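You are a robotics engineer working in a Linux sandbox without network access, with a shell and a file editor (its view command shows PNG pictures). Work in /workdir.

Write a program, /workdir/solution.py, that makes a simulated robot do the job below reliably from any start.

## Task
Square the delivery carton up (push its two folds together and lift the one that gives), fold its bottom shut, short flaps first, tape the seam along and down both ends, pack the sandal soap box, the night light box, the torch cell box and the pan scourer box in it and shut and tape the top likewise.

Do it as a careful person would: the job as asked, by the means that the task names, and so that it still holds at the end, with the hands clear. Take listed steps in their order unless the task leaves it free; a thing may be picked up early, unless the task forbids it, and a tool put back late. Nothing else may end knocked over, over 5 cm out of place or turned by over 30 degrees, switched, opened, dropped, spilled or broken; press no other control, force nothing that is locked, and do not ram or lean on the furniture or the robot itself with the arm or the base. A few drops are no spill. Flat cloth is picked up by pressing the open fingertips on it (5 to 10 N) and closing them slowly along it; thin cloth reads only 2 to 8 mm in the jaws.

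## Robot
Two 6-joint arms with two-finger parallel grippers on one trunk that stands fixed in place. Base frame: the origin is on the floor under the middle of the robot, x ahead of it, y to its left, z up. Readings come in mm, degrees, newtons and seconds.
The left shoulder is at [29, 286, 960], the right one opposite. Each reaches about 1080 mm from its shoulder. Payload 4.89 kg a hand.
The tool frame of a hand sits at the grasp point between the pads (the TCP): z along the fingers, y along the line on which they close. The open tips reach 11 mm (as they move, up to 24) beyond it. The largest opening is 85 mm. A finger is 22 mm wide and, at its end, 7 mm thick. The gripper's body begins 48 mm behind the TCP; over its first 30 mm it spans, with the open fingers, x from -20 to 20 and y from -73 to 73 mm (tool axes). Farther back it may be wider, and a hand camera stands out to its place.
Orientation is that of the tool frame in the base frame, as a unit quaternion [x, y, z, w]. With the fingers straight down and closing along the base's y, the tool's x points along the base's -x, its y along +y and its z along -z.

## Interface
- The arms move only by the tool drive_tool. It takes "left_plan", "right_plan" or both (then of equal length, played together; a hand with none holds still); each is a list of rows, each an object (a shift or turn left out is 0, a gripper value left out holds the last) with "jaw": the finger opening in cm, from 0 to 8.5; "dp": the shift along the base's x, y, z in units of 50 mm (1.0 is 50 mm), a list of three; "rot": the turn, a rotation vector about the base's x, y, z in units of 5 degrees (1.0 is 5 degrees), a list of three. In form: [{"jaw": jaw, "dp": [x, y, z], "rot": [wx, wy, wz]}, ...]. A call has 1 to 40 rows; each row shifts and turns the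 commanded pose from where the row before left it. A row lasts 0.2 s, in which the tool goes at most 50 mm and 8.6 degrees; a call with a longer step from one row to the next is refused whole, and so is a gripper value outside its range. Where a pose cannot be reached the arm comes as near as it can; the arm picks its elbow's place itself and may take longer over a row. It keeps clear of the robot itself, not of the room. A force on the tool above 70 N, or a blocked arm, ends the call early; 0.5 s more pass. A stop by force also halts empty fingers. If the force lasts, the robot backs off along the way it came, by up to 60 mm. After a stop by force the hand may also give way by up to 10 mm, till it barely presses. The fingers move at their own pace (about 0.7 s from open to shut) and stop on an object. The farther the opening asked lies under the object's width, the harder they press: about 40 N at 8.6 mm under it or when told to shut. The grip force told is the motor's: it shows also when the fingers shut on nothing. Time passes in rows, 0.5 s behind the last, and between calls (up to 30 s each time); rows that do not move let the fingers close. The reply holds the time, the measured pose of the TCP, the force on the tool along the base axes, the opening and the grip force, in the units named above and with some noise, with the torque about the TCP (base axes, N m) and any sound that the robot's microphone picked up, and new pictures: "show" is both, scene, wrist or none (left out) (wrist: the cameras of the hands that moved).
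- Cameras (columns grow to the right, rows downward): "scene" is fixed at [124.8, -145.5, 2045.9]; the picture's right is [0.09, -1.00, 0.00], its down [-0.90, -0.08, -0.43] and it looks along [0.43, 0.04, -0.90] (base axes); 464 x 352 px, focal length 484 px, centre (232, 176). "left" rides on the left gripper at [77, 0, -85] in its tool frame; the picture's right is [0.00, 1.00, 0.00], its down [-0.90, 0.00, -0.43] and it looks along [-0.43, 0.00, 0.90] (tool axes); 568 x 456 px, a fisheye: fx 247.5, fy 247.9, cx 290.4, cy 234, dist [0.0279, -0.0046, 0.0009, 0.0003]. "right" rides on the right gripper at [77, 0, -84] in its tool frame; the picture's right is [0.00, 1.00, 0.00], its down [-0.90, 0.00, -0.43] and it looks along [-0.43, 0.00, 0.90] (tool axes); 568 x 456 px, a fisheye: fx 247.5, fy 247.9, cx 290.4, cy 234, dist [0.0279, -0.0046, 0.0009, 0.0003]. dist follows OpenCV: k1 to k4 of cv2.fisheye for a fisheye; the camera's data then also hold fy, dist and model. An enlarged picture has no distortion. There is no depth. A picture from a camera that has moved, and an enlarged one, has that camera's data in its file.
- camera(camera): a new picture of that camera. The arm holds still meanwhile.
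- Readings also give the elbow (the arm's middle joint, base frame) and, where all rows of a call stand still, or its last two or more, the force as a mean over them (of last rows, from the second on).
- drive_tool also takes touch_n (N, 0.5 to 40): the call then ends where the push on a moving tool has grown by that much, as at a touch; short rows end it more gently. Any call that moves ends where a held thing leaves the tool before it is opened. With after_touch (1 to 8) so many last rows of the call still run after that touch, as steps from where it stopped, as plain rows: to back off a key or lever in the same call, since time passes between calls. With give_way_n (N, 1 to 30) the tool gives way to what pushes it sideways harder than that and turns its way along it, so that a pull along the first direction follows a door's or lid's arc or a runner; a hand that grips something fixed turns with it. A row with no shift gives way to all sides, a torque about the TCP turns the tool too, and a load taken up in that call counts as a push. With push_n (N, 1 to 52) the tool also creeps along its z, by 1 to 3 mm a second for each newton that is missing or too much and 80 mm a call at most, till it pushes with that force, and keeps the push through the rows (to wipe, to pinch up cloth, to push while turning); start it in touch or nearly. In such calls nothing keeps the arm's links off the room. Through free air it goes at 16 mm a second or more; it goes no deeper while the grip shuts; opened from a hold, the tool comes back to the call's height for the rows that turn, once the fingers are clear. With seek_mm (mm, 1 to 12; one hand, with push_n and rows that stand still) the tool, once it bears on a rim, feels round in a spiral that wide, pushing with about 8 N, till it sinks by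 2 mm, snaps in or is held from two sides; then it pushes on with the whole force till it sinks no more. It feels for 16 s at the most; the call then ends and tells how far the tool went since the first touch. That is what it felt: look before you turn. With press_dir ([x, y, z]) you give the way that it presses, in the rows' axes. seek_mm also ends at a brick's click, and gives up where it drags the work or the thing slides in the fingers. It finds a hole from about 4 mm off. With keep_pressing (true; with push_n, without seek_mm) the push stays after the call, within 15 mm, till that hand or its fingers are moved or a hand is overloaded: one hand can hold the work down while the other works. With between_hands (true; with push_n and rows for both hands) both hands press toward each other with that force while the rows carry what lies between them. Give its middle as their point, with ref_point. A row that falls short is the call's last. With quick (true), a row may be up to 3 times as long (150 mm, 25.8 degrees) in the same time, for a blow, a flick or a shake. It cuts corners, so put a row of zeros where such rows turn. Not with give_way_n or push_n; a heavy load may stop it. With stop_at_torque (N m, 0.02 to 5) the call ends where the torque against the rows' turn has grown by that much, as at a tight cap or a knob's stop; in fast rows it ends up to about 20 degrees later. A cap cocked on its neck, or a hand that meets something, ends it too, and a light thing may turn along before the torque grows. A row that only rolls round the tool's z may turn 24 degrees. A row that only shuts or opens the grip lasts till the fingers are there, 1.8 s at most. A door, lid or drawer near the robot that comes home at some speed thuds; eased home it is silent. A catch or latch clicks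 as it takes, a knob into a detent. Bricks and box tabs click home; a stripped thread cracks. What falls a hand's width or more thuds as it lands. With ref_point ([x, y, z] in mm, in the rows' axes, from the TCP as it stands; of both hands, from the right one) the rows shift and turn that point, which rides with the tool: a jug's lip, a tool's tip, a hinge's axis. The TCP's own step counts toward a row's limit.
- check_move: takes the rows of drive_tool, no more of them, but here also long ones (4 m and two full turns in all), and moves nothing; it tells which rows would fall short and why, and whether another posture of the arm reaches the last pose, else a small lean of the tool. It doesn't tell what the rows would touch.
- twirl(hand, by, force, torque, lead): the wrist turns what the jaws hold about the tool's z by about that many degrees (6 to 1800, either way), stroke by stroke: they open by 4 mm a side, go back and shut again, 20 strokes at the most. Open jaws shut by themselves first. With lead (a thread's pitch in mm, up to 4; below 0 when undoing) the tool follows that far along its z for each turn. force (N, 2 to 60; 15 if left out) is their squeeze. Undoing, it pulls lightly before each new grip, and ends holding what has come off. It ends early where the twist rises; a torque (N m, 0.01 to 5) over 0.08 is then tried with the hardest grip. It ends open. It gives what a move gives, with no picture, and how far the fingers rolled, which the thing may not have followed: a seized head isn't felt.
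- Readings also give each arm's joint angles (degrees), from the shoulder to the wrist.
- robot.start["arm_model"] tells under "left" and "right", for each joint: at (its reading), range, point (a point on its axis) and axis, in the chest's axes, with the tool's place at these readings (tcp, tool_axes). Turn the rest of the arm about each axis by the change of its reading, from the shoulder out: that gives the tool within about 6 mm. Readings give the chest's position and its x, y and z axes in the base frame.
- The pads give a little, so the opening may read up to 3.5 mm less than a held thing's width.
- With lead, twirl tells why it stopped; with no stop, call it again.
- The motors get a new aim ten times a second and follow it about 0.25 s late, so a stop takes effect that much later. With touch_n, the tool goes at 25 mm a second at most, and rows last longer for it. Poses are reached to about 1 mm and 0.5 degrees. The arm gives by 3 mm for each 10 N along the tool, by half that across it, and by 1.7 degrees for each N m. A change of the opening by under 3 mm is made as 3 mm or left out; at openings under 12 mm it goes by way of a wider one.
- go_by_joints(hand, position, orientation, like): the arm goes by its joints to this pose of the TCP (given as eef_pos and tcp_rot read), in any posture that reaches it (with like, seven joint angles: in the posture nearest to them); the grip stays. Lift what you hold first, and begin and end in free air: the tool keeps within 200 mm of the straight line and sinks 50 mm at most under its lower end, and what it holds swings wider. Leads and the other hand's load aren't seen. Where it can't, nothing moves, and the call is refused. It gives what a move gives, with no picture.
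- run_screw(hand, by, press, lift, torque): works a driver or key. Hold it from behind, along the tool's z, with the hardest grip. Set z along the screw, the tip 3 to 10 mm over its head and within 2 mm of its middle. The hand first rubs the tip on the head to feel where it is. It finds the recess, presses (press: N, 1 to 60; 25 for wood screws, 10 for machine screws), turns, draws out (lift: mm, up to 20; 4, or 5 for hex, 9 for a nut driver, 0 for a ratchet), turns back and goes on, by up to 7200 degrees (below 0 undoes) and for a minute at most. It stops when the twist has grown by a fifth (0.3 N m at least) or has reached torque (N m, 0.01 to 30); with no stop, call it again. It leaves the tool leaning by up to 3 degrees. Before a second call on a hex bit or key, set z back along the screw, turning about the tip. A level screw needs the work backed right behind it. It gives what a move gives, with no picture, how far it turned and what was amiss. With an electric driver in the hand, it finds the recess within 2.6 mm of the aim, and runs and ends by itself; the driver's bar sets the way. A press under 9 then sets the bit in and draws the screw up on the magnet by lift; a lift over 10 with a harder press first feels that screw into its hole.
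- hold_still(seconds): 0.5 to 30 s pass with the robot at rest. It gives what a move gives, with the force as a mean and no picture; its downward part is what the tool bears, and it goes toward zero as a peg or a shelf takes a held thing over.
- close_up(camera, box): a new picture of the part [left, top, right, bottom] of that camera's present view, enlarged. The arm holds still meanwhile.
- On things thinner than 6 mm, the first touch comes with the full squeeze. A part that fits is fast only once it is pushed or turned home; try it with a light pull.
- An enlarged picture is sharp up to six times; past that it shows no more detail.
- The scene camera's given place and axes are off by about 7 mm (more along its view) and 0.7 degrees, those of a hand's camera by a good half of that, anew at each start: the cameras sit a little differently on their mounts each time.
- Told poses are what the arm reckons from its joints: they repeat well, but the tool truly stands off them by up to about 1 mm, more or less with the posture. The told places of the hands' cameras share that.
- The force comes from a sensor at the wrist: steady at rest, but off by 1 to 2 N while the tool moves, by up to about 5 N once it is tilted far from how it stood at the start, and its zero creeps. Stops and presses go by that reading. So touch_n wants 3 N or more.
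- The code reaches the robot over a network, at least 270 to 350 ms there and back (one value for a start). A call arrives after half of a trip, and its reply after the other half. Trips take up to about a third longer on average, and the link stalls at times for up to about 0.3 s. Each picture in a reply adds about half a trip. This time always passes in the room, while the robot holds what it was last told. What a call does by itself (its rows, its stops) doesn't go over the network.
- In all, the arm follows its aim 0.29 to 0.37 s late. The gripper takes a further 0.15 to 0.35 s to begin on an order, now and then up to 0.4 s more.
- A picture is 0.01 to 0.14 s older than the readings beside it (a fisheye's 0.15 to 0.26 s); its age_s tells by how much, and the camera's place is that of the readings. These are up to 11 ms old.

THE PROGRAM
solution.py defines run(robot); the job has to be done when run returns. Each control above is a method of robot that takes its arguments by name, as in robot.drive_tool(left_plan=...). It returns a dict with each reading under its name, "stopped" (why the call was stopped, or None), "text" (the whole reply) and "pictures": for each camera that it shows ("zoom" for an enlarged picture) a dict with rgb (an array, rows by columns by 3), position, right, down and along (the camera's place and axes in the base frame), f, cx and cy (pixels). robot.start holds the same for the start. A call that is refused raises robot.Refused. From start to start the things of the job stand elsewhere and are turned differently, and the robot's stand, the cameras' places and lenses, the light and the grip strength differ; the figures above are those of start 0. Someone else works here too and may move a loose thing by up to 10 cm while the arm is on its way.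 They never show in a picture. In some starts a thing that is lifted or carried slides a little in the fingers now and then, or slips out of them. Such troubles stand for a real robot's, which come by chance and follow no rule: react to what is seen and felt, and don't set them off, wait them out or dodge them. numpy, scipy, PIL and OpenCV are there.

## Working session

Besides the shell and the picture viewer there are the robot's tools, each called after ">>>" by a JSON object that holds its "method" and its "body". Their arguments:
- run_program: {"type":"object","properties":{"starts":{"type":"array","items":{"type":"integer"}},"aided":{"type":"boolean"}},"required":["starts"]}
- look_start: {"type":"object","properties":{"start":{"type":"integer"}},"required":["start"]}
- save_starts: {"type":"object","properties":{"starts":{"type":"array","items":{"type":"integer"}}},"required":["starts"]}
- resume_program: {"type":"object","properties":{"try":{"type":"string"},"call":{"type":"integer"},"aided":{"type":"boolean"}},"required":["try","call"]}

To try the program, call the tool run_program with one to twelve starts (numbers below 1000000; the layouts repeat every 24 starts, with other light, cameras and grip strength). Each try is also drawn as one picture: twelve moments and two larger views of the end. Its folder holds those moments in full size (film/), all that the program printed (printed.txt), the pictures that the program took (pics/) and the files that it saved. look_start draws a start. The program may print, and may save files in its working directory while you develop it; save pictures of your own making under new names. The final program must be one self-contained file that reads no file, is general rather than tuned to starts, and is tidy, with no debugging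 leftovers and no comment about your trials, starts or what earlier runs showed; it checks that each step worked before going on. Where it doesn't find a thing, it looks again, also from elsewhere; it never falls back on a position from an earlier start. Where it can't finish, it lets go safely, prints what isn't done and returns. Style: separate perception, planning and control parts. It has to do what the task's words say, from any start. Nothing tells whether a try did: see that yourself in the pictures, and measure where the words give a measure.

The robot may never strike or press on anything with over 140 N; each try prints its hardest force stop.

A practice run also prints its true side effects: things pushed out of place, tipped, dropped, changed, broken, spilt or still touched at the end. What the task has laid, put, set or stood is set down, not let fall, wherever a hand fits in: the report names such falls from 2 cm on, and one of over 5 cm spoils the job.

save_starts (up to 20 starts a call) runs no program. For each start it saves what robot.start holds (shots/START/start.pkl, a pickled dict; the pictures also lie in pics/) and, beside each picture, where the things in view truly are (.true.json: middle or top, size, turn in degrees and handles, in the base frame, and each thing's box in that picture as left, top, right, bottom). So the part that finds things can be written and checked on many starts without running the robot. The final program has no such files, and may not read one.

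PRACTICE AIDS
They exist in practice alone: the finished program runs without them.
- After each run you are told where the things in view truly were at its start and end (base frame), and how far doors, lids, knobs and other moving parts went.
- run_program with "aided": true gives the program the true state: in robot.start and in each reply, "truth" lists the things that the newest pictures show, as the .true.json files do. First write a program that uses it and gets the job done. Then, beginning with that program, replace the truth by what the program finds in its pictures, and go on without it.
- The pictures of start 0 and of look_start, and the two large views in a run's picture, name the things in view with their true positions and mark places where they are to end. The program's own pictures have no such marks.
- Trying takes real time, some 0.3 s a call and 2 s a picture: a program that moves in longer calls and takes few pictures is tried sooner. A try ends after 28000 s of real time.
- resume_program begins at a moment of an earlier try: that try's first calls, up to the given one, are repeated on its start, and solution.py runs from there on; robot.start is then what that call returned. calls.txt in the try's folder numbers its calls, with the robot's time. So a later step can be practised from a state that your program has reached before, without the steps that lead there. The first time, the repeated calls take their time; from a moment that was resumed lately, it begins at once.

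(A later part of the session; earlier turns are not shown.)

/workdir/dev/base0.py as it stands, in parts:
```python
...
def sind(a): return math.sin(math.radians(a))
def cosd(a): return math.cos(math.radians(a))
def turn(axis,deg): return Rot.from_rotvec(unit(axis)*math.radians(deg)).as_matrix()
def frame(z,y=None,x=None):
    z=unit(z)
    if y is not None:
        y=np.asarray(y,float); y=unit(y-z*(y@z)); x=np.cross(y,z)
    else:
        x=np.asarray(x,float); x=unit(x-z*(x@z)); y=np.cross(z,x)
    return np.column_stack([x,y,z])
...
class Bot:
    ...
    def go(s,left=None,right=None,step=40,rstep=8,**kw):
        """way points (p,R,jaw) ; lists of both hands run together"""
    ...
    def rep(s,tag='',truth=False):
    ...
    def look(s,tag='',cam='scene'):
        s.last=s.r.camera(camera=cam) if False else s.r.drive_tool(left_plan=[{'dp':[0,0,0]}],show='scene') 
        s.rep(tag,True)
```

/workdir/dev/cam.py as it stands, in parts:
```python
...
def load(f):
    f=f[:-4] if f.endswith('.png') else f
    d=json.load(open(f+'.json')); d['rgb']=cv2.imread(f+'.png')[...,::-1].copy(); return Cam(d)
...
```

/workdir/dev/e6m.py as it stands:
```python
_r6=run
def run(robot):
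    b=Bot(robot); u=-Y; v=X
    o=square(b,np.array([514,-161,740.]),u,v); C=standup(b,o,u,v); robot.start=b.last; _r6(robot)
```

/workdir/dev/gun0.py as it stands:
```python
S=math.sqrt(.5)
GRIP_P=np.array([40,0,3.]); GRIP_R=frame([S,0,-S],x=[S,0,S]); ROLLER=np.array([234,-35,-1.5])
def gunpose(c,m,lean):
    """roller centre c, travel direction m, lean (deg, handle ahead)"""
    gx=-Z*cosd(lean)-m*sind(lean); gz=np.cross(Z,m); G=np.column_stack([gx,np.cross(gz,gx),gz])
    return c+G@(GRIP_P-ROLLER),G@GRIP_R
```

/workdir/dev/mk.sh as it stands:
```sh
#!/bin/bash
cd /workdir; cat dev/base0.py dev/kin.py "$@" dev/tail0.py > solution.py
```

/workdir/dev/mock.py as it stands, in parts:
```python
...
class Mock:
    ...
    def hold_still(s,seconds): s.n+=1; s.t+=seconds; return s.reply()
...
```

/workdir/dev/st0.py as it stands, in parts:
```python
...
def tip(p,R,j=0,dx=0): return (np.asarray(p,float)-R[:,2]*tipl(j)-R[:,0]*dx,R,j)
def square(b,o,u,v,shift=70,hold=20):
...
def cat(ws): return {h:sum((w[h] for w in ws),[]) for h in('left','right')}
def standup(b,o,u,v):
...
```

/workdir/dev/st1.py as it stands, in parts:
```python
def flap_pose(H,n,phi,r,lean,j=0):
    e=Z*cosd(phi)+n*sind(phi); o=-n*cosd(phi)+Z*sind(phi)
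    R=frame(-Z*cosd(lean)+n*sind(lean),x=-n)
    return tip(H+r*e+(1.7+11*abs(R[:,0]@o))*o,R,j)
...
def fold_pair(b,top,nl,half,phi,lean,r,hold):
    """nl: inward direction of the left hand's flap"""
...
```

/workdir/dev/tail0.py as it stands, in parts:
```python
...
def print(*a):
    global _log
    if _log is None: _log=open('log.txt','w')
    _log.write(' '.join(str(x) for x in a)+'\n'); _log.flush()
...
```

View /workdir/start0/pics/000_scene.png

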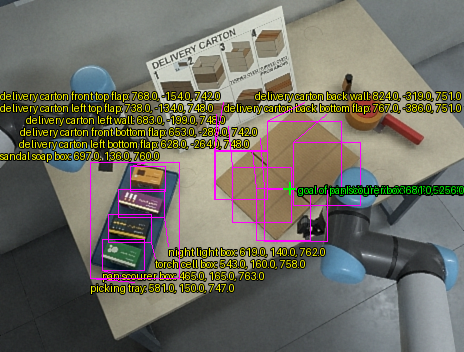

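```bash
cd /workdir && ls runs/013_start1 runs/013_start1/* | head -60; cat runs/013_start1/calls.txt; cat dev/cam.py dev/mont.py dev/last.sh; python3 - <<'E'
import json
for s in range(24):
    T={}
    import glob
    for f in glob.glob(f'shots/{s}/pics/*.true.json'):
        for t in json.load(open(f))['things']: T[t['name']]=t
    def g(n):
        t=T.get(n)
        return 'None' if t is None else f"({t['centre'][0]:.0f},{t['centre'][1]:.0f},{t['yaw']:.0f})"
    gun=T.get('red tape gun')
    print(s,'C',g('delivery carton'),'tray',g('picking tray'),'leaf',g('carton leaflet'),'gun',gun and gun['handles'][0][:2],gun and gun['yaw'])
E
```

```text
runs/013_start1/calls.txt
runs/013_start1/film.png
runs/013_start1/log.txt
runs/013_start1/printed.txt
runs/013_start1/solution.py

runs/013_start1:
calls.txt
film
film.png
log.txt
pics
printed.txt
solution.py

runs/013_start1/film:
00_0s.png
01_5s.png
02_17s.png
03_19s.png
04_40s.png
05_43s.png
06_50s.png
07_56s.png
08_58s.png
09_64s.png
10_71s.png
11_71s.png

runs/013_start1/pics:
000_left.json
000_left.png
000_right.json
000_right.png
000_scene.json
000_scene.png
007_scene.json
007_scene.png
008_scene.json
008_scene.png
011_scene.json
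011_scene.png
012_scene.json
012_scene.png
017_scene.json
017_scene.png
018_scene.json
018_scene.png
019_scene.json
019_scene.png
020_scene.json
020_scene.png
022_scene.json
022_scene.png
1 3.4 s drive_tool
2 5.2 s drive_tool
3 7.6 s drive_tool
4 11.2 s drive_tool
5 16.9 s drive_tool
6 18.7 s drive_tool
7 39.8 s hold_still
8 43.4 s drive_tool
9 44.7 s drive_tool
10 46.7 s drive_tool
11 50.1 s drive_tool
12 53.9 s drive_tool
13 56.1 s drive_tool
14 57.9 s drive_tool
15 63.9 s drive_tool
16 66.5 s drive_tool
17 68.1 s drive_tool
18 70.6 s drive_tool
import json,cv2,numpy as np
class Cam:
    def __init__(s,d):
        s.p=np.array(d['position'],float); s.R=np.array([d['right'],d['down'],d['along']],float)
        s.f=d['f']; s.fy=d.get('fy',d['f']); s.cx=d['cx']; s.cy=d['cy']; s.k=d.get('dist') if d.get('model')=='fisheye' else None
        s.rgb=d.get('rgb')
    def proj(s,P):
        c=(np.asarray(P,float)-s.p)@s.R.T
        if s.k is None:
            z=np.maximum(c[...,2],1e-6); return np.stack([s.cx+s.f*c[...,0]/z,s.cy+s.fy*c[...,1]/z],-1)
        r=np.hypot(c[...,0],c[...,1])+1e-9; t=np.arctan2(r,c[...,2]); k=s.k
        td=t*(1+k[0]*t**2+k[1]*t**4+k[2]*t**6+k[3]*t**8)
        return np.stack([s.cx+s.f*td*c[...,0]/r,s.cy+s.fy*td*c[...,1]/r],-1)
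    def ray(s,uv):
        uv=np.asarray(uv,float); x=(uv[...,0]-s.cx)/s.f; y=(uv[...,1]-s.cy)/s.fy
        if s.k is None: c=np.stack([x,y,np.ones_like(x)],-1)
        else:
            td=np.hypot(x,y)+1e-9; t=td.copy(); k=s.k
            for _ in range(8): t=td/(1+k[0]*t**2+k[1]*t**4+k[2]*t**6+k[3]*t**8)
            c=np.stack([np.sin(t)*x/td,np.sin(t)*y/td,np.cos(t)],-1)
        c=c/np.linalg.norm(c,axis=-1,keepdims=True)
        return c@s.R
    def onz(s,uv,z):
        d=s.ray(uv); return s.p+d*((z-s.p[2])/d[...,2])[...,None]
    def ortho(s,o,ex,ey,w,h,res):
        u,v=np.meshgrid(np.arange(w)*res,np.arange(h)*res)
        P=np.array(o)+u[...,None]*np.array(ex)+v[...,None]*np.array(ey)
        m=s.proj(P).astype(np.float32)
        return cv2.remap(s.rgb,m[...,0],m[...,1],cv2.INTER_LINEAR)
def load(f):
    f=f[:-4] if f.endswith('.png') else f
    d=json.load(open(f+'.json')); d['rgb']=cv2.imread(f+'.png')[...,::-1].copy(); return Cam(d)
def tri(obs):
    A=np.zeros((3,3)); b=np.zeros(3)
    for c,uv in obs:
        d=c.ray(uv); M=np.eye(3)-np.outer(d,d); A+=M; b+=M@c.p
    X=np.linalg.solve(A,b); return X,[np.round(c.proj(X)-uv,1).tolist() for c,uv in obs]
import sys,cv2,numpy as np,os
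def mont(files,out,cols=3,h=456,labels=True):
    ims=[]
    for f in files:
        rot=f.endswith('@'); f=f.rstrip('@')
        im=cv2.imread(f)
        if rot: im=im[::-1,::-1].copy()
        s=h/im.shape[0]; im=cv2.resize(im,None,fx=s,fy=s,interpolation=cv2.INTER_CUBIC if s>1 else cv2.INTER_AREA)
        if labels: cv2.putText(im,os.path.basename(f)[:-4],(3,14),0,0.45,(0,255,255),1)
        ims.append(im)
    w=max(i.shape[1] for i in ims)
    ims=[np.pad(i,((0,h-i.shape[0]),(0,w-i.shape[1]),(0,0))) for i in ims]
    while len(ims)%cols: ims.append(np.zeros_like(ims[0]))
    cv2.imwrite(out,np.vstack([np.hstack(ims[i:i+cols]) for i in range(0,len(ims),cols)]))
if __name__=='__main__':
    mont(sys.argv[3:],'/workdir/tmp/m.png',int(sys.argv[1]),int(sys.argv[2]))
#!/bin/bash
d=$(ls -d /workdir/runs/* | tail -1); echo $d; cat $(find $d -name log.txt) | head -${1:-100} | cut -c1-${2:-220}
0 C (710,-222,-40) tray (581,150,81) leaf None gun None None
1 C (514,-161,-90) tray (586,121,108) leaf (856,-277,-94) gun [412.0, -658.0] 25.0
2 C (484,43,-80) tray (424,358,-95) leaf (826,93,-69) gun None None
3 C (401,-95,-107) tray (393,243,-8) leaf (737,-134,-105) gun None None
4 C (718,-150,-57) tray (670,120,86) leaf None gun None None
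5 C (696,-109,-82) tray (739,124,-106) leaf None gun [571.0, -529.0] 16.0
6 C (544,-167,-79) tray (534,121,-59) leaf (909,-177,-87) gun [551.0, -611.0] 16.0
7 C (471,-167,-70) tray (509,137,74) leaf (824,-210,-98) gun [408.0, -615.0] 24.0
8 C (613,-119,-73) tray (552,133,104) leaf None gun None None
9 C (764,-180,-53) tray (609,111,-75) leaf None gun None None
10 C (386,-193,-104) tray (460,163,157) leaf (730,-215,-85) gun [338.0, -578.0] -6.0
11 C (777,-182,-78) tray (758,139,119) leaf None gun [824.0, -570.0] 31.0
12 C (794,-150,-90) tray (831,145,91) leaf None gun [797.0, -625.0] 19.0
13 C (366,-288,3) tray (483,83,169) leaf (745,-292,-91) gun [348.0, -630.0] 17.0
14 C (624,-208,-65) tray (678,141,136) leaf None gun None None
15 C (431,-146,-93) tray (525,151,-73) leaf (767,-260,-100) gun [349.0, -537.0] 10.0
16 C None tray (655,83,39) leaf None gun None None
17 C (410,-218,-97) tray (504,104,-54) leaf (786,-281,-91) gun [369.0, -632.0] -16.0
18 C (718,-164,-54) tray (713,133,85) leaf None gun [774.0, -613.0] 24.0
19 C (785,-168,-64) tray (562,78,12) leaf None gun None None
20 C (462,-214,-102) tray (529,128,40) leaf (767,-309,-98) gun None None
21 C None tray (785,91,-29) leaf (936,-373,-114) gun [403.0, -605.0] 3.0
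22 C (802,-177,-75) tray (746,159,100) leaf None gun [855.0, -556.0] 21.0
23 C (596,-126,-112) tray (692,106,88) leaf (891,-335,-108) gun None None
```

```bash
cd /workdir && cat > dev/e6.py <<'E'
def long_pose(H,n,side,phi,r,lean,j=0):
    e=Z*cosd(phi)+n*sind(phi); o=-n*cosd(phi)+Z*sind(phi)
    R=frame(-Z*cosd(lean)-side*sind(lean),x=side)
    return tip(H+r*e+(1.7+(7+6*cosd(phi))*cosd(phi)+11*sind(lean)*sind(phi))*o+side*14,R,j)
def run(robot):
    b=Bot(robot); u=-Y; v=X; o=np.array([516.5,-241,0])
    fold_pair(b,o+Z*913,u,112,132,12,52,20)
    robot.hold_still(seconds=10); b.look('wait')
    top=o+Z*917
    def at(f,dz=0,out=0):
        return {h:[(lambda w:(w[0]+Z*dz-n*out,w[1],w[2]))(long_pose(top-n*76.5,n,s,f,52,28))] for h,n,s in(('left',v,-u),('right',-v,u))}
    b.go(**cat([at(0,70,15),at(0,0,10)])); b.rep('ready')
    b.go(**cat([at(f) for f in np.arange(0,60.1,5)]),step=8,show='scene'); b.rep('60',True)
    b.go(**cat([at(f) for f in np.arange(65,85.1,5)]),step=8,show='scene'); b.rep('85',True)
    for f in(90,95,100):
        b.go(**at(f),step=2,show='scene'); b.rep(f'{f}',True)
    b.r.hold_still(seconds=20); b.look('held')
    b.go(**cat([at(f) for f in np.linspace(90,20,8)]+[at(20,60,20)]),step=20,show='scene'); b.rep('free',True)
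    robot.hold_still(seconds=10); b.look('wait')
E
dev/mk.sh dev/st0.py dev/st1.py dev/e6.py dev/e6m.py && python3 dev/mock.py 1 | tail -20; dev/mk.sh dev/st0.py dev/st1.py dev/e6.py
```

```text
 15 gap222 low124 l[19,46,79,69,23,107] q5min23 r[-25,39,89,52,64,81] q5min42 
 16 gap222 low115 l[19,48,80,72,23,107] q5min23 r[-25,42,90,56,64,81] q5min64 
 17 gap230 low115 l[17,47,81,71,24,104] q5min23 r[-27,42,88,55,66,80] q5min64 
 18 gap278 low149 l[16,15,104,124,39,116] q5min26 r[-36,9,99,65,59,48] q5min59 
 19 gap230 low160 l[34,22,76,98,90,-56] q5min43 r[-18,-6,108,102,90,-108] q5min62 
 20 gap206 low160 l[34,24,86,117,80,-55] q5min80 r[-18,-3,116,109,79,-109] q5min79 
 21 gap76 low160 l[39,32,78,117,81,-51] q5min80 r[-10,-1,118,115,78,-100] q5min78 
 22 gap57 low160 l[39,35,82,124,81,-51] q5min81 r[-10,4,123,125,78,-100] q5min78 
 24 gap70 low160 l[39,35,82,124,81,-51] q5min81 
 25 gap57 low160 l[35,23,78,108,80,-55] q5min80 r[-17,-6,109,100,79,-107] q5min78 
 27 gap186 low160 l[35,23,78,108,80,-55] q5min80 
 28 gap125 low160 l[43,24,93,137,70,-43] q5min70 r[-10,12,103,109,62,-101] q5min62 
 29 gap61 low160 l[40,30,87,135,69,-47] q5min69 r[-11,4,114,113,63,-102] q5min62 
 30 gap42 low160 l[39,32,87,137,69,-47] q5min69 r[-11,5,118,116,63,-103] q5min63 
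 31 gap41 low160 l[39,32,87,138,69,-48] q5min69 r[-11,5,118,117,63,-103] q5min63 
 32 gap40 low160 l[39,33,87,138,69,-48] q5min69 r[-11,5,119,118,63,-103] q5min63 
 33 gap40 low160 l[39,33,88,139,69,-48] q5min69 r[-11,6,119,119,63,-103] q5min63 
 35 gap41 low160 l[39,33,88,139,69,-48] q5min69 
 36 gap41 low160 l[43,21,87,128,70,-43] q5min69 r[-10,8,98,100,62,-101] q5min62 
 38 gap113 low160 l[43,21,87,128,70,-43] q5min70 
```

>>> {"method": "resume_program", "body": {"try": "runs/013_start1", "call": 18, "aided": true}}

```text
start 1: the program ran to its end; ended at 185 s after 20 calls; force stops 5, the hardest at 92 N; side effects: none; picture: runs/014_start1/film.png
truly, at the start (base frame, mm): delivery carton middle [514.0, -161.0, 742.0], turned -90.0 degrees; sandal soap box middle [696.0, 161.0, 760.0], turned 111.0 degrees; delivery carton inside top [469.0, -161.0, 818.0], turned -90.0 degrees; night light box middle [624.0, 129.0, 762.0], turned 106.0 degrees; torch cell box middle [547.0, 112.0, 758.0], turned 110.0 degrees; pan scourer box middle [476.0, 80.0, 763.0], turned 105.0 degrees; picking tray middle [586.0, 121.0, 747.0], turned 108.0 degrees; delivery carton back top flap middle [602.0, -311.0, 751.0], turned to 0.0 degrees (shut 90.0, open 0.0); carton leaflet middle [856.0, -277.0, 873.0], turned -94.0 degrees; delivery carton back wall middle [514.0, -311.0, 751.0], turned to 178.0 degrees (shut 90.0, open 0.0); delivery carton front top flap middle [603.0, -161.0, 742.0], turned to 0.0 degrees (shut 90.0, open 0.0); delivery carton left top flap middle [599.0, -126.0, 748.0], turned to 0.0 degrees (shut 90.0, open 0.0); delivery carton back bottom flap middle [425.0, -311.0, 751.0], turned to 0.0 degrees (shut 90.0, open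 0.0); delivery carton left wall middle [514.0, -126.0, 748.0], turned to 2.0 degrees (shut 90.0, open 0.0); red tape gun middle [490.0, -603.0, 769.0], turned 25.0 degrees; delivery carton front bottom flap middle [425.0, -161.0, 742.0], turned to 0.0 degrees (shut 90.0, open 0.0)
truly, at the end (base frame, mm): delivery carton middle [445.0, -241.0, 866.0], turned -100.0 degrees; sandal soap box middle [697.0, 165.0, 760.0], turned 111.0 degrees; night light box middle [625.0, 133.0, 762.0], turned 106.0 degrees; torch cell box middle [548.0, 117.0, 758.0], turned 110.0 degrees; pan scourer box middle [476.0, 87.0, 763.0], turned 105.0 degrees; delivery carton back bottom flap middle [572.0, -262.0, 946.0], turned to 41.4 degrees (shut 90.0, open 0.0); delivery carton front bottom flap middle [469.0, -245.0, 946.0], turned to 39.8 degrees (shut 90.0, open 0.0); delivery carton left bottom flap middle [534.0, -181.0, 916.0], turned to 86.5 degrees (shut 90.0, open 0.0); delivery carton right bottom flap middle [508.0, -326.0, 916.0], turned to 86.4 degrees (shut 90.0, open 0.0); delivery carton back wall middle [597.0, -266.0, 866.0], turned to 89.7 degrees (shut 90.0, open 0.0); delivery carton left wall middle [541.0, -143.0, 866.0], turned to 90.3 degrees (shut 90.0, open 0.0); delivery carton right wall middle [502.0, -364.0, 866.0], turned to 90.3 degrees (shut 90.0, open 0.0); delivery carton back top flap middle [596.0, -266.0, 778.0], turned to 2.1 degrees (shut 90.0, open 0.0); delivery carton front top flap middle [445.0, -241.0, 778.0], turned to 0.1 degrees (shut 90.0, open 0.0); delivery carton left top flap middle [541.0, -143.0, 782.0], turned to -0.0 degrees (shut 90.0, open 0.0); carton leaflet middle [856.0, -277.0, 873.0], turned -94.0 degrees
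truly, parts that move: delivery carton back top flap turns from 90 (shut) to 0 (open) degrees: 0 at the start, -0.3 to 2.1 on the way, 2.1 at the end; delivery carton back wall turns from 90 (shut) to 0 (open) degrees: 178 at the start, 45 to 178 on the way, 89.7 at the end; delivery carton front top flap turns from 90 (shut) to 0 (open) degrees: 0 at the start, 0 to 1.2 on the way, 0.1 at the end; delivery carton left top flap turns from 90 (shut) to 0 (open) degrees: 0 at the start, 0 to 0 on the way, -0 at the end; delivery carton back bottom flap turns from 90 (shut) to 0 (open) degrees: 0 at the start, 0 to 41.4 on the way, 41.4 at the end; delivery carton left wall turns from 90 (shut) to 0 (open) degrees: 2 at the start, 2 to 135 on the way, 90.3 at the end; delivery carton front bottom flap turns from 90 (shut) to 0 (open) degrees: 0 at the start, 0 to 39.8 on the way, 39.8 at the end; delivery carton left bottom flap turns from 90 (shut) to 0 (open) degrees: 0 at the start, 0 to 136.2 on the way, 86.5 at the end
```

```bash
cd /workdir && dev/last.sh 60 200; ls runs/014_start1/pics
```

```text
/workdir/runs/014_start1
ready t=79.7 | l [517,-102,988] F[0.5,0.3,-0.2] w0 | r [517,-380,988] F[-1.4,0.0,1.0] w0
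60 t=83.5 | l [517,-166,967] F[0.8,4.7,1.8] w0 | r [518,-316,968] F[-0.1,-2.6,2.7] w0
folded t=86.5 | l [517,-171,911] F[0.3,-1.2,4.5] w0 | r [517,-311,911] F[-0.6,0.2,4.3] w0
    C[440.0, -248.0, 866.0] yaw-90.0 tilt90 rbf=125 lbf=136 lw=90 
held t=108.8 | l [517,-171,911] F[0.7,-1.0,3.6] w0 | r [517,-311,910] F[0.1,0.2,3.6] w0
    C[440.0, -248.0, 866.0] yaw-90.0 tilt90 rbf=125 lbf=136 lw=90 
free t=112.4 | l [517,-112,1048] F[0.6,0.3,-0.7] w0 | r [517,-370,1050] F[-0.1,-0.5,0.3] w0
    C[440.0, -248.0, 866.0] yaw-90.0 tilt90 rbf=75 lbf=82 lw=90 
wait t=124.7 | l [517,-112,1048] F[0.8,0.3,-0.6] w0 | r [517,-370,1050] F[0.0,-0.5,0.4] w0
    C[440.0, -248.0, 866.0] yaw-90.0 tilt90 rbf=75 lbf=82 lw=90 
ready t=127.1 | l [416,-217,989] F[1.5,0.7,0.1] w0 | r [618,-265,991] F[-1.1,0.8,1.0] w0
STOP stopped in row 12 (left hand): the force on the tool passed its limit at 83
60 t=130.3 | l [439,-215,989] F[-3.7,2.2,-0.3] w0 | r [592,-275,995] F[4.4,-2.0,-0.2] w0 stops so far=1, the hardest at 83 N
    C[442.0, -246.0, 866.0] yaw-95.0 tilt89 bbf=12 fbf=11 lbf=82 rbf=76 lw=90 ftf=1 
STOP stopped in row 5 (left hand): the force on the tool passed its limit at 92 
85 t=132.3 | l [440,-216,989] F[-3.6,3.1,1.0] w0 | r [591,-277,991] F[4.6,-1.7,0.4] w0 stops so far=2, the hardest at 92 N
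    C[440.0, -246.0, 866.0] yaw-96.0 tilt90 bbf=13 fbf=11 lbf=82 rbf=77 lw=90 ftf=1 btf=1 
STOP stopped in row 16 (left hand): the force on the tool passed its limit at 77
90 t=136.4 | l [442,-217,988] F[-2.4,2.9,1.0] w0 | r [590,-278,991] F[4.3,-2.1,1.0] w0 stops so far=3, the hardest at 92 N
    C[441.0, -246.0, 866.0] yaw-97.0 tilt90 bbf=15 fbf=11 lbf=82 rbf=78 lw=90 ftf=1 btf=1 
STOP stopped in row 17 (left hand): the force on the tool passed its limit at 75
95 t=140.8 | l [445,-218,987] F[-3.8,3.8,2.7] w0 | r [587,-280,990] F[5.5,-2.4,3.5] w0 stops so far=4, the hardest at 92 N
    C[442.0, -246.0, 866.0] yaw-98.0 tilt90 bbf=18 fbf=13 lbf=83 rbf=80 lw=90 ftf=1 btf=1 
STOP stopped in row 20 (right hand): the force on the tool passed its limit at 7
100 t=145.8 | l [454,-217,985] F[-2.9,5.1,3.0] w0 | r [582,-280,987] F[3.5,-3.8,3.0] w0 stops so far=5, the hardest at 92 N
    C[445.0, -245.0, 866.0] yaw-99.0 tilt90 bbf=25 fbf=20 lbf=84 rbf=83 lw=90 btf=1 
held t=168.1 | l [454,-218,985] F[-3.2,3.9,2.7] w0 | r [582,-280,987] F[2.9,-3.9,3.6] w0 stops so far=5, the hardest at 92 N
    C[445.0, -245.0, 866.0] yaw-99.0 tilt90 bbf=25 fbf=20 lbf=84 rbf=83 lw=90 btf=1 
free t=172.4 | l [425,-217,1050] F[1.9,0.7,-0.6] w0 | r [608,-265,1050] F[-0.4,0.5,-0.2] w0 stops so far=5, the hardest at 92 N
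    C[445.0, -241.0, 866.0] yaw-100.0 tilt90 bbf=41 fbf=40 lbf=86 rbf=86 lw=90 btf=2 
wait t=184.7 | l [425,-217,1050] F[1.8,0.9,-0.6] w0 | r [608,-265,1050] F[-0.3,0.6,0.0] w0 stops so far=5, the hardest at 92 N
    C[445.0, -241.0, 866.0] yaw-100.0 tilt90 bbf=41 fbf=40 lbf=86 rbf=86 lw=90 btf=2 
026_scene.json
026_scene.png
032_scene.json
032_scene.png
035_scene.json
035_scene.png
036_scene.json
036_scene.png
039_scene.json
039_scene.png
041_scene.json
041_scene.png
042_scene.json
042_scene.png
043_scene.json
043_scene.png
044_scene.json
044_scene.png
045_scene.json
045_scene.png
048_scene.json
048_scene.png
049_scene.json
049_scene.png
052_scene.json
052_scene.png
```

View /workdir/runs/014_start1/film.png

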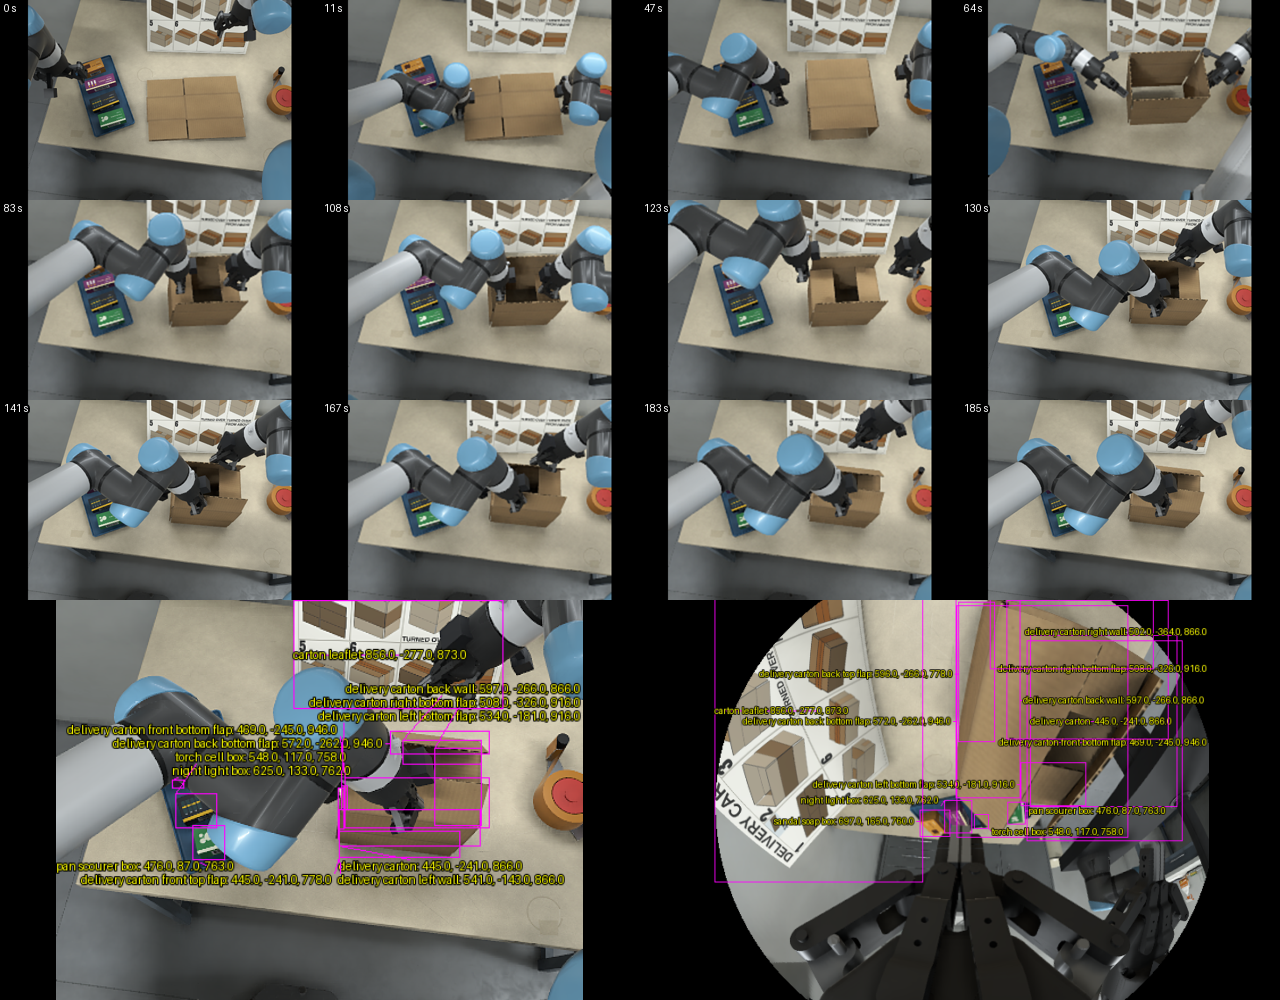

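```bash
cd /workdir
cat runs/014_start1/calls.txt | tail -22 | head -9
cat > dev/st2.py <<'E'
def long_pose(H,n,side,phi,r,lean,j=0):
    e=Z*cosd(phi)+n*sind(phi); o=-n*cosd(phi)+Z*sind(phi)
    R=frame(-Z*cosd(lean)-side*sind(lean),x=side)
    return tip(H+r*e+(1.7+(7+6*cosd(phi))*cosd(phi)+11*sind(lean)*sind(phi))*o+side*4,R,j)
def centre(b):
    t=b.T['delivery carton']; u=np.array([cosd(t['yaw']),sind(t['yaw']),0]); v=np.cross(Z,u)
    c=np.array(t['centre'])+v*76.5; c[2]=0
    return c,u,v
def long_flaps(b,top,u,v,hold):
    def at(f,dz=0,out=0):
        return {h:[(lambda w:(w[0]+Z*dz-n*out,w[1],w[2]))(long_pose(top-n*76.5,n,s,f,52,28))] for h,n,s in(('left',v,-u),('right',-v,u))}
    b.go(**cat([at(0,70,15),at(0,0,10)])); b.rep('ready')
    b.go(**cat([at(f) for f in np.arange(0,30.1,5)]),step=8,touch_n=16,show='scene'); b.rep('30',True)
    if b.last['stopped']: raise Done
    b.go(**cat([at(f) for f in np.arange(35,85.1,5)]),step=8,show='scene'); b.rep('85',True)
    for f in(90,94,98):
        b.go(**at(f),step=2,show='scene'); b.rep(f'{f}',True)
    b.r.hold_still(seconds=hold)
    b.go(**cat([at(f) for f in np.linspace(90,20,8)]+[at(20,60,20)]),step=20,show='scene'); b.rep('free',True)
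def straddle(top,u,a,h,lean=28,j=85):
    R=frame(-Z*cosd(lean)+u*sind(lean),x=-u)
    return tip(top+u*a+Z*(h+1.7+11*sind(lean)),R,j)
E
cat > dev/e7.py <<'E'
def run(robot):
    b=Bot(robot); b.look('start')
    if 'delivery carton' in b.T: o,u,v=centre(b)
    else: o,u,v=np.array([516.5,-248,0]),-Y,X
    top=o+Z*913
    at=lambda f,dz=0,out=0:{h:[(lambda w:(w[0]+Z*dz-n*out,w[1],w[2]))(flap_pose(top-n*112,n,f,52,12))] for h,n in(('left',u),('right',-u))}
    b.go(**at(135),step=3,show='scene'); b.rep('135',True)
    robot.hold_still(seconds=30)
    b.go(**cat([at(f) for f in np.linspace(135,60,6)]+[at(60,110,20)]),step=20,show='scene'); b.rep('free',True)
    top=o+Z*917
    long_flaps(b,top,u,v,10)
    if 'delivery carton' in b.T: o,u,v=centre(b)
    top=o+Z*917
    G=turn(Z,25); g=np.array([412,-658,769.])
    p=g+G@GRIP_P; R=G@GRIP_R
    D=lambda az: frame(-Z,x=[cosd(az),sind(az),0])
    q=np.array([520,-560,1100.])
    b.go(right=[(q,D(270)),(q,D(150)),(p+Z*150,D(25),45),(p+Z*80,R)],left=[straddle(top,u,-20,90)])
    b.go(right=[(p,R)],left=[straddle(top,u,-20,4)],step=6,show='scene'); b.rep('at',True)
    for h in(0,-3,-6):
        b.go(left=[straddle(top,u,-20,h)],step=3,show='scene'); b.rep(f'h{h}',True)
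    b.go(right=[(None,None,0)]*5); b.rep('grip')
    b.go(right=[(p+Z*100,R)],step=15); b.rep('lift')
    q=np.array([520,-560,1100.])
    b.go(right=[(q,R),(q,D(25)),(q,D(150)),(q,D(270))]); 
    m=-u
    c=top-m*(114+12+30)-Z*45
    b.go(right=[gunpose(c+Z*60-m*30,m,0),gunpose(c,m,0)],show='both'); b.rep('ready',True)
E
cat > dev/e7m.py <<'E'
_r7=run
def run(robot):
    b=Bot(robot); u=-Y; v=X
    o=square(b,np.array([514,-161,740.]),u,v); C=standup(b,o,u,v); fold_pair(b,np.array([516.5,-241,913]),u,112,132,12,52,20); robot.start=b.last; _r7(robot)
E
dev/mk.sh dev/st0.py dev/st1.py dev/st2.py dev/gun0.py dev/e7.py dev/e7m.py && python3 dev/mock.py 1 | tail -22; dev/mk.sh dev/st0.py dev/st1.py dev/st2.py dev/gun0.py dev/e7.py
```

```text
17 68.1 s drive_tool
18 70.6 s drive_tool
19 77.3 s drive_tool
20 79.7 s drive_tool
21 83.5 s drive_tool
22 86.5 s drive_tool
23 107.5 s hold_still
24 108.8 s drive_tool
25 112.4 s drive_tool
 26 gap186 low160 l[35,23,78,108,80,-55] q5min80 
 27 gap99 low160 l[38,32,81,121,81,-51] q5min80 r[-12,0,121,119,78,-103] q5min78 
 28 gap72 low160 l[39,36,81,124,81,-50] q5min81 r[-11,4,123,125,78,-101] q5min78 
 30 gap57 low160 l[38,27,69,103,81,-52] q5min81 r[-14,-7,106,96,78,-104] q5min78 
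 31 gap102 low160 l[45,26,90,137,70,-42] q5min70 r[-9,12,103,110,62,-101] q5min62 
 32 gap63 low160 l[42,28,86,134,70,-44] q5min70 r[-10,7,109,110,62,-101] q5min62 
 33 gap30 low160 l[40,34,84,137,69,-46] q5min69 r[-11,5,118,117,63,-102] q5min62 
 34 gap29 low160 l[40,34,84,137,69,-46] q5min69 r[-11,5,118,117,63,-102] q5min63 
 35 gap28 low160 l[40,34,84,138,69,-46] q5min69 r[-11,5,119,118,63,-102] q5min63 
 36 gap28 low160 l[40,35,85,138,69,-46] q5min69 r[-11,6,119,119,63,-102] q5min63 
 38 gap29 low160 l[44,23,84,128,70,-42] q5min69 r[-10,8,98,101,62,-101] q5min62 
 39 gap100 low160 l[38,31,77,126,68,-48] q5min68 r[-51,0,128,129,83,104] q5min66 
 40 gap241 low160 l[38,31,77,126,68,-48] q5min68 r[-72,9,143,144,45,80] q5min45 
 41 gap243 low80 l[38,35,83,137,68,-48] q5min68 r[-72,26,145,163,45,80] q5min45 
 42 gap243 low80 l[38,36,83,137,68,-48] q5min68 
 43 gap243 low80 l[38,36,83,137,68,-48] q5min68 
 44 gap243 low80 l[38,36,84,138,68,-48] q5min68 
 45 gap243 low80 r[-72,26,145,163,45,80] q5min45 
 46 gap243 low95 r[-72,5,142,139,45,80] q5min45 
 47 gap239 low160 r[-33,-4,100,96,90,-91] q5min45 
 48 gap263 low160 r[-33,-4,100,96,90,-123] q5min90 
 49 gap170 low160 r[-32,-25,141,156,68,-24] q5min62 
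```

>>> {"method": "resume_program", "body": {"try": "runs/014_start1", "call": 24, "aided": true}}

```text
start 1: the program ran to its end; ended at 152 s after 6 calls; force stops 0; side effects: delivery box back bottom is still touched; delivery box front bottom is still touched; picture: runs/015_start1/film.png
truly, at the start (base frame, mm): delivery carton middle [514.0, -161.0, 742.0], turned -90.0 degrees; sandal soap box middle [696.0, 161.0, 760.0], turned 111.0 degrees; delivery carton inside top [469.0, -161.0, 818.0], turned -90.0 degrees; night light box middle [624.0, 129.0, 762.0], turned 106.0 degrees; torch cell box middle [547.0, 112.0, 758.0], turned 110.0 degrees; pan scourer box middle [476.0, 80.0, 763.0], turned 105.0 degrees; picking tray middle [586.0, 121.0, 747.0], turned 108.0 degrees; delivery carton back top flap middle [602.0, -311.0, 751.0], turned to 0.0 degrees (shut 90.0, open 0.0); carton leaflet middle [856.0, -277.0, 873.0], turned -94.0 degrees; delivery carton back wall middle [514.0, -311.0, 751.0], turned to 178.0 degrees (shut 90.0, open 0.0); delivery carton front top flap middle [603.0, -161.0, 742.0], turned to 0.0 degrees (shut 90.0, open 0.0); delivery carton left top flap middle [599.0, -126.0, 748.0], turned to 0.0 degrees (shut 90.0, open 0.0); delivery carton back bottom flap middle [425.0, -311.0, 751.0], turned to 0.0 degrees (shut 90.0, open 0.0); delivery carton left wall middle [514.0, -126.0, 748.0], turned to 2.0 degrees (shut 90.0, open 0.0); red tape gun middle [490.0, -603.0, 769.0], turned 25.0 degrees; delivery carton front bottom flap middle [425.0, -161.0, 742.0], turned to 0.0 degrees (shut 90.0, open 0.0)
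truly, at the end (base frame, mm): delivery carton middle [445.0, -249.0, 869.0], turned -92.0 degrees; sandal soap box middle [697.0, 165.0, 760.0], turned 111.0 degrees; delivery carton inside top [520.0, -252.0, 915.0], turned -92.0 degrees; night light box middle [625.0, 133.0, 762.0], turned 106.0 degrees; torch cell box middle [548.0, 117.0, 758.0], turned 110.0 degrees; pan scourer box middle [476.0, 87.0, 763.0], turned 105.0 degrees; delivery carton back bottom flap middle [584.0, -253.0, 958.0], turned to 19.9 degrees (shut 90.0, open 0.0); delivery carton front bottom flap middle [452.0, -249.0, 956.0], turned to 14.5 degrees (shut 90.0, open 0.0); delivery carton right bottom flap middle [517.0, -325.0, 923.0], turned to 80.9 degrees (shut 90.0, open 0.0); delivery carton left bottom flap middle [524.0, -177.0, 921.0], turned to 83.3 degrees (shut 90.0, open 0.0); delivery carton back wall middle [598.0, -253.0, 872.0], turned to 89.6 degrees (shut 90.0, open 0.0); delivery carton right wall middle [517.0, -363.0, 870.0], turned to 90.5 degrees (shut 90.0, open 0.0); delivery carton left wall middle [526.0, -139.0, 870.0], turned to 90.4 degrees (shut 90.0, open 0.0); delivery carton back top flap middle [600.0, -254.0, 783.0], turned to 0.0 degrees (shut 90.0, open 0.0); delivery carton front top flap middle [447.0, -249.0, 780.0], turned to 0.6 degrees (shut 90.0, open 0.0); delivery carton right top flap middle [518.0, -363.0, 785.0], turned to -0.0 degrees (shut 90.0, open 0.0)
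truly, parts that move: delivery carton back top flap turns from 90 (shut) to 0 (open) degrees: 0 at the start, -0.3 to 0 on the way, 0 at the end; delivery carton back wall turns from 90 (shut) to 0 (open) degrees: 178 at the start, 89.5 to 178 on the way, 89.6 at the end; delivery carton front top flap turns from 90 (shut) to 0 (open) degrees: 0 at the start, 0 to 0.6 on the way, 0.6 at the end; delivery carton left top flap turns from 90 (shut) to 0 (open) degrees: 0 at the start, 0 to 0 on the way, -0 at the end; delivery carton back bottom flap turns from 90 (shut) to 0 (open) degrees: 0 at the start, 0 to 19.9 on the way, 19.9 at the end; delivery carton left wall turns from 90 (shut) to 0 (open) degrees: 2 at the start, 2 to 90.5 on the way, 90.4 at the end; delivery carton front bottom flap turns from 90 (shut) to 0 (open) degrees: 0 at the start, 0 to 14.5 on the way, 14.5 at the end; delivery carton right bottom flap turns from 90 (shut) to 0 (open) degrees: -0 at the start, -0 to 133 on the way, 80.9 at the end
```

```bash
cd /workdir && dev/last.sh 60 200; ls runs/015*/pics | tail -8
```

```text
/workdir/runs/015_start1
start t=110.2 | l [517,-171,911] F[0.7,-0.9,3.3] w0 | r [517,-311,911] F[-0.4,0.3,3.5] w0
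    C[440.0, -248.0, 866.0] yaw-90.0 tilt90 rbf=125 lbf=136 lw=90 rw=90 
135 t=112.1 | l [517,-175,907] F[0.7,-0.5,2.9] w0 | r [516,-319,906] F[-1.1,3.5,1.6] w0
    C[440.0, -250.0, 866.0] yaw-90.0 tilt90 rbf=133 lbf=138 lw=90 rw=90 
free t=146.6 | l [517,-153,1075] F[0.8,0.2,-0.7] w0 | r [516,-342,1076] F[0.6,0.1,-0.1] w0
    C[440.0, -250.0, 866.0] yaw-90.0 tilt90 rbf=80 lbf=83 lw=90 rw=90 
ready t=149.0 | l [415,-232,988] F[1.7,0.8,0.0] w0 | r [617,-263,989] F[-1.2,-0.2,0.6] w0
STOP stopped in row 8 (left hand): the force on the tool changed by as much as w
30 t=151.8 | l [443,-232,990] F[-4.7,2.2,-0.9] w0 | r [590,-265,992] F[4.8,-2.0,0.0] w0
    C[444.0, -249.0, 869.0] yaw-92.0 tilt89 bbf=19 fbf=14 rbf=81 lbf=83 rw=90 lw=90 
ABORTED
038_scene.json
038_scene.png
039_scene.json
039_scene.png
042_scene.json
042_scene.png
044_scene.json
044_scene.png
```

```bash
cd /workdir
cat >> dev/st2.py <<'E'
def long_seq(b,o,zt,u,v,hold):
    top=o+Z*zt
    def at(n,s,f,dz=0,out=0,r=52):
        w=long_pose(top-n*76.5,n,s,f,r,28); return (w[0]+Z*dz-n*out,w[1],w[2])
    RR=frame(-Z,x=-v); pr=lambda h: tip(top-v*40+Z*h,RR,85)
    b.go(left=[at(-v,-u,0,70,15),at(-v,-u,0,70,15),at(-v,-u,0,0,10,60)],right=[pr(130),pr(30),pr(-12)],step=20,show='scene'); b.rep('pressed',True)
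    b.go(left=[at(-v,-u,f,r=60-f/9) for f in np.arange(0,40.1,5)],step=8,touch_n=16,show='scene'); b.rep('40',True)
    if b.last['stopped']: raise Done
    b.go(left=[at(-v,-u,f,r=60-f/9) for f in np.arange(45,85.1,5)],step=8,show='scene'); b.rep('85',True)
    for f in(90,94):
        b.go(left=[at(-v,-u,f,r=50)],step=2,show='scene'); b.rep(f'{f}',True)
    b.go(right=[pr(110),at(v,u,0,70,15),at(v,u,0,0,10,60)],show='scene'); b.rep('B',True)
    b.go(right=[at(v,u,f,r=60-f/9) for f in np.arange(0,85.1,5)],step=8,show='scene'); b.rep('85',True)
    for f in(90,94):
        b.go(right=[at(v,u,f,r=50)],step=2,show='scene'); b.rep(f'{f}',True)
    b.r.hold_still(seconds=hold)
    ff=np.linspace(90,40,5)
    b.go(left=[at(-v,-u,f) for f in ff]+[at(-v,-u,40,60,10)],right=[at(v,u,f) for f in ff]+[at(v,u,40,60,10)],step=20,show='scene'); b.rep('free',True)
E
python3 - <<'E'
s=open('/workdir/dev/e7.py').read()
a=s.index("    top=o+Z*913"); c=s.index("    if 'delivery carton' in b.T: o,u,v=centre(b)\n    top=o+Z*917\n    G")
s=s[:a]+"    long_seq(b,o,917,u,v,8)\n"+s[c:]
open('/workdir/dev/e7.py','w').write(s)
E
dev/mk.sh dev/st0.py dev/st1.py dev/st2.py dev/gun0.py dev/e7.py dev/e7m.py && python3 dev/mock.py 1 | tail -22; dev/mk.sh dev/st0.py dev/st1.py dev/st2.py dev/gun0.py dev/e7.py; tail -7 runs/015*/calls.txt
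```

```text
 26 gap186 low160 l[35,23,78,108,80,-55] q5min80 
 27 gap41 low160 l[34,42,61,120,67,-53] q5min67 r[5,1,124,125,90,5] q5min79 
 28 gap9 low160 l[36,38,70,126,68,-50] q5min67 
 29 gap-2 low160 l[37,38,77,133,68,-49] q5min68 
 30 gap-4 low160 l[37,38,77,133,68,-49] q5min68 
 31 gap-7 low160 l[37,38,78,134,68,-49] q5min68 
 32 gap-9 low160 r[-15,-18,129,103,63,-107] q5min63 
 33 gap33 low160 r[-12,-3,125,116,63,-104] q5min63 
 34 gap32 low160 r[-12,-2,125,117,63,-104] q5min63 
 35 gap32 low160 r[-12,-2,126,117,63,-104] q5min63 
 37 gap29 low160 l[36,37,63,117,68,-51] q5min68 r[-13,-15,119,97,63,-105] q5min63 
 38 gap68 low160 l[38,31,77,126,68,-48] q5min68 r[-51,0,128,129,83,104] q5min67 
 39 gap241 low160 l[38,31,77,126,68,-48] q5min68 r[-72,9,143,144,45,80] q5min45 
 40 gap243 low80 l[38,35,83,137,68,-48] q5min68 r[-72,26,145,163,45,80] q5min45 
 41 gap243 low80 l[38,36,83,137,68,-48] q5min68 
 42 gap243 low80 l[38,36,83,137,68,-48] q5min68 
 43 gap243 low80 l[38,36,84,138,68,-48] q5min68 
 44 gap243 low80 r[-72,26,145,163,45,80] q5min45 
 45 gap243 low95 r[-72,5,142,139,45,80] q5min45 
 46 gap239 low160 r[-33,-4,100,96,90,-91] q5min45 
 47 gap263 low160 r[-33,-4,100,96,90,-123] q5min90 
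 48 gap170 low160 r[-32,-25,141,156,68,-24] q5min62 
24 108.8 s drive_tool
25 110.2 s drive_tool
26 112.1 s drive_tool
27 143.2 s hold_still
28 146.6 s drive_tool
29 149.0 s drive_tool
30 151.8 s drive_tool
```

```bash
cd /workdir && python3 - <<'E'
s=open('/workdir/dev/st2.py').read()
s=s.replace("R=frame(-Z*cosd(lean)-side*sind(lean),x=side)","R=frame(-Z*cosd(lean)-side*sind(lean)+n*0.2,x=side)")
s=s.replace("right=[pr(110),at(v,u,0,70,15)","right=[pr(90),(pr(90)[0]-v*50+u*30,RR),at(v,u,0,70,15)").replace("r=60-f/9","r=60-f/6").replace("r=50)","r=45)")
open('/workdir/dev/st2.py','w').write(s)
E
dev/mk.sh dev/st0.py dev/st1.py dev/st2.py dev/gun0.py dev/e7.py dev/e7m.py && python3 dev/mock.py 1 | tail -22 | head -12; dev/mk.sh dev/st0.py dev/st1.py dev/st2.py dev/gun0.py dev/e7.py
```

```text
 26 gap186 low160 l[35,23,78,108,80,-55] q5min80 
 27 gap57 low160 l[32,48,49,102,60,-53] q5min60 r[5,1,124,125,90,5] q5min79 
 28 gap24 low160 l[34,42,60,109,61,-51] q5min60 
 29 gap7 low160 l[35,42,67,116,61,-50] q5min61 
 30 gap7 low160 l[35,42,68,117,61,-50] q5min61 
 31 gap8 low160 l[35,42,68,117,61,-50] q5min61 
 32 gap11 low160 r[-17,-27,137,114,60,-110] q5min60 
 33 gap48 low160 r[-14,-9,135,131,60,-106] q5min60 
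 34 gap47 low160 r[-14,-8,135,132,60,-106] q5min60 
 35 gap47 low160 r[-14,-8,136,133,60,-106] q5min60 
 37 gap34 low160 l[34,42,52,100,61,-52] q5min61 r[-15,-22,128,110,60,-107] q5min60 
 38 gap72 low160 l[38,31,77,126,68,-48] q5min61 r[-51,0,128,129,83,104] q5min64 
```

>>> {"method": "resume_program", "body": {"try": "runs/015_start1", "call": 28, "aided": true}}

```text
start 1: the program ran to its end; ended at 160 s after 4 calls; force stops 0; side effects: delivery box left bottom is still touched; delivery box right bottom is still touched; delivery box back bottom is still touched; picture: runs/016_start1/film.png
truly, at the start (base frame, mm): delivery carton middle [514.0, -161.0, 742.0], turned -90.0 degrees; sandal soap box middle [696.0, 161.0, 760.0], turned 111.0 degrees; delivery carton inside top [469.0, -161.0, 818.0], turned -90.0 degrees; night light box middle [624.0, 129.0, 762.0], turned 106.0 degrees; torch cell box middle [547.0, 112.0, 758.0], turned 110.0 degrees; pan scourer box middle [476.0, 80.0, 763.0], turned 105.0 degrees; picking tray middle [586.0, 121.0, 747.0], turned 108.0 degrees; delivery carton back top flap middle [602.0, -311.0, 751.0], turned to 0.0 degrees (shut 90.0, open 0.0); carton leaflet middle [856.0, -277.0, 873.0], turned -94.0 degrees; delivery carton back wall middle [514.0, -311.0, 751.0], turned to 178.0 degrees (shut 90.0, open 0.0); delivery carton front top flap middle [603.0, -161.0, 742.0], turned to 0.0 degrees (shut 90.0, open 0.0); delivery carton left top flap middle [599.0, -126.0, 748.0], turned to 0.0 degrees (shut 90.0, open 0.0); delivery carton back bottom flap middle [425.0, -311.0, 751.0], turned to 0.0 degrees (shut 90.0, open 0.0); delivery carton left wall middle [514.0, -126.0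, 748.0], turned to 2.0 degrees (shut 90.0, open 0.0); red tape gun middle [490.0, -603.0, 769.0], turned 25.0 degrees; delivery carton front bottom flap middle [425.0, -161.0, 742.0], turned to 0.0 degrees (shut 90.0, open 0.0)
truly, at the end (base frame, mm): delivery carton middle [387.0, -259.0, 866.0], turned -85.0 degrees; sandal soap box middle [697.0, 165.0, 760.0], turned 111.0 degrees; delivery carton inside top [464.0, -251.0, 911.0], turned -85.0 degrees; night light box middle [625.0, 133.0, 762.0], turned 106.0 degrees; torch cell box middle [548.0, 117.0, 758.0], turned 110.0 degrees; pan scourer box middle [476.0, 87.0, 763.0], turned 105.0 degrees; delivery carton back bottom flap middle [538.0, -251.0, 955.0], turned to 4.0 degrees (shut 90.0, open 0.0); delivery carton left bottom flap middle [456.0, -181.0, 907.0], turned to 98.6 degrees (shut 90.0, open 0.0); delivery carton right bottom flap middle [472.0, -328.0, 908.0], turned to 97.2 degrees (shut 90.0, open 0.0); delivery carton back wall middle [541.0, -251.0, 866.0], turned to 92.5 degrees (shut 90.0, open 0.0); delivery carton front bottom flap middle [387.0, -259.0, 955.0], turned to 0.0 degrees (shut 90.0, open 0.0); delivery carton left wall middle [454.0, -143.0, 866.0], turned to 87.5 degrees (shut 90.0, open 0.0); delivery carton right wall middle [474.0, -366.0, 866.0], turned to 87.5 degrees (shut 90.0, open 0.0); delivery carton back top flap middle [545.0, -250.0, 777.0], turned to -6.7 degrees (shut 90.0, open 0.0); delivery carton front top flap middle [390.0, -258.0, 778.0], turned to 4.1 degrees (shut 90.0, open 0.0); delivery carton left top flap middle [453.0, -143.0, 781.0], turned to -0.0 degrees (shut 90.0, open 0.0)
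truly, parts that move: delivery carton back top flap turns from 90 (shut) to 0 (open) degrees: 0 at the start, -6.7 to 0 on the way, -6.7 at the end; delivery carton back wall turns from 90 (shut) to 0 (open) degrees: 178 at the start, 90.3 to 178 on the way, 92.5 at the end; delivery carton front top flap turns from 90 (shut) to 0 (open) degrees: 0 at the start, 0 to 4.1 on the way, 4.1 at the end; delivery carton left top flap turns from 90 (shut) to 0 (open) degrees: 0 at the start, 0 to 0 on the way, -0 at the end; delivery carton back bottom flap turns from 90 (shut) to 0 (open) degrees: 0 at the start, 0 to 6.4 on the way, 4 at the end; delivery carton left wall turns from 90 (shut) to 0 (open) degrees: 2 at the start, 2 to 89.7 on the way, 87.5 at the end; delivery carton front bottom flap turns from 90 (shut) to 0 (open) degrees: 0 at the start, 0 to 0 on the way, 0 at the end; delivery carton right bottom flap turns from 90 (shut) to 0 (open) degrees: 125.2 at the start, 80.4 to 133 on the way, 97.2 at the end
```

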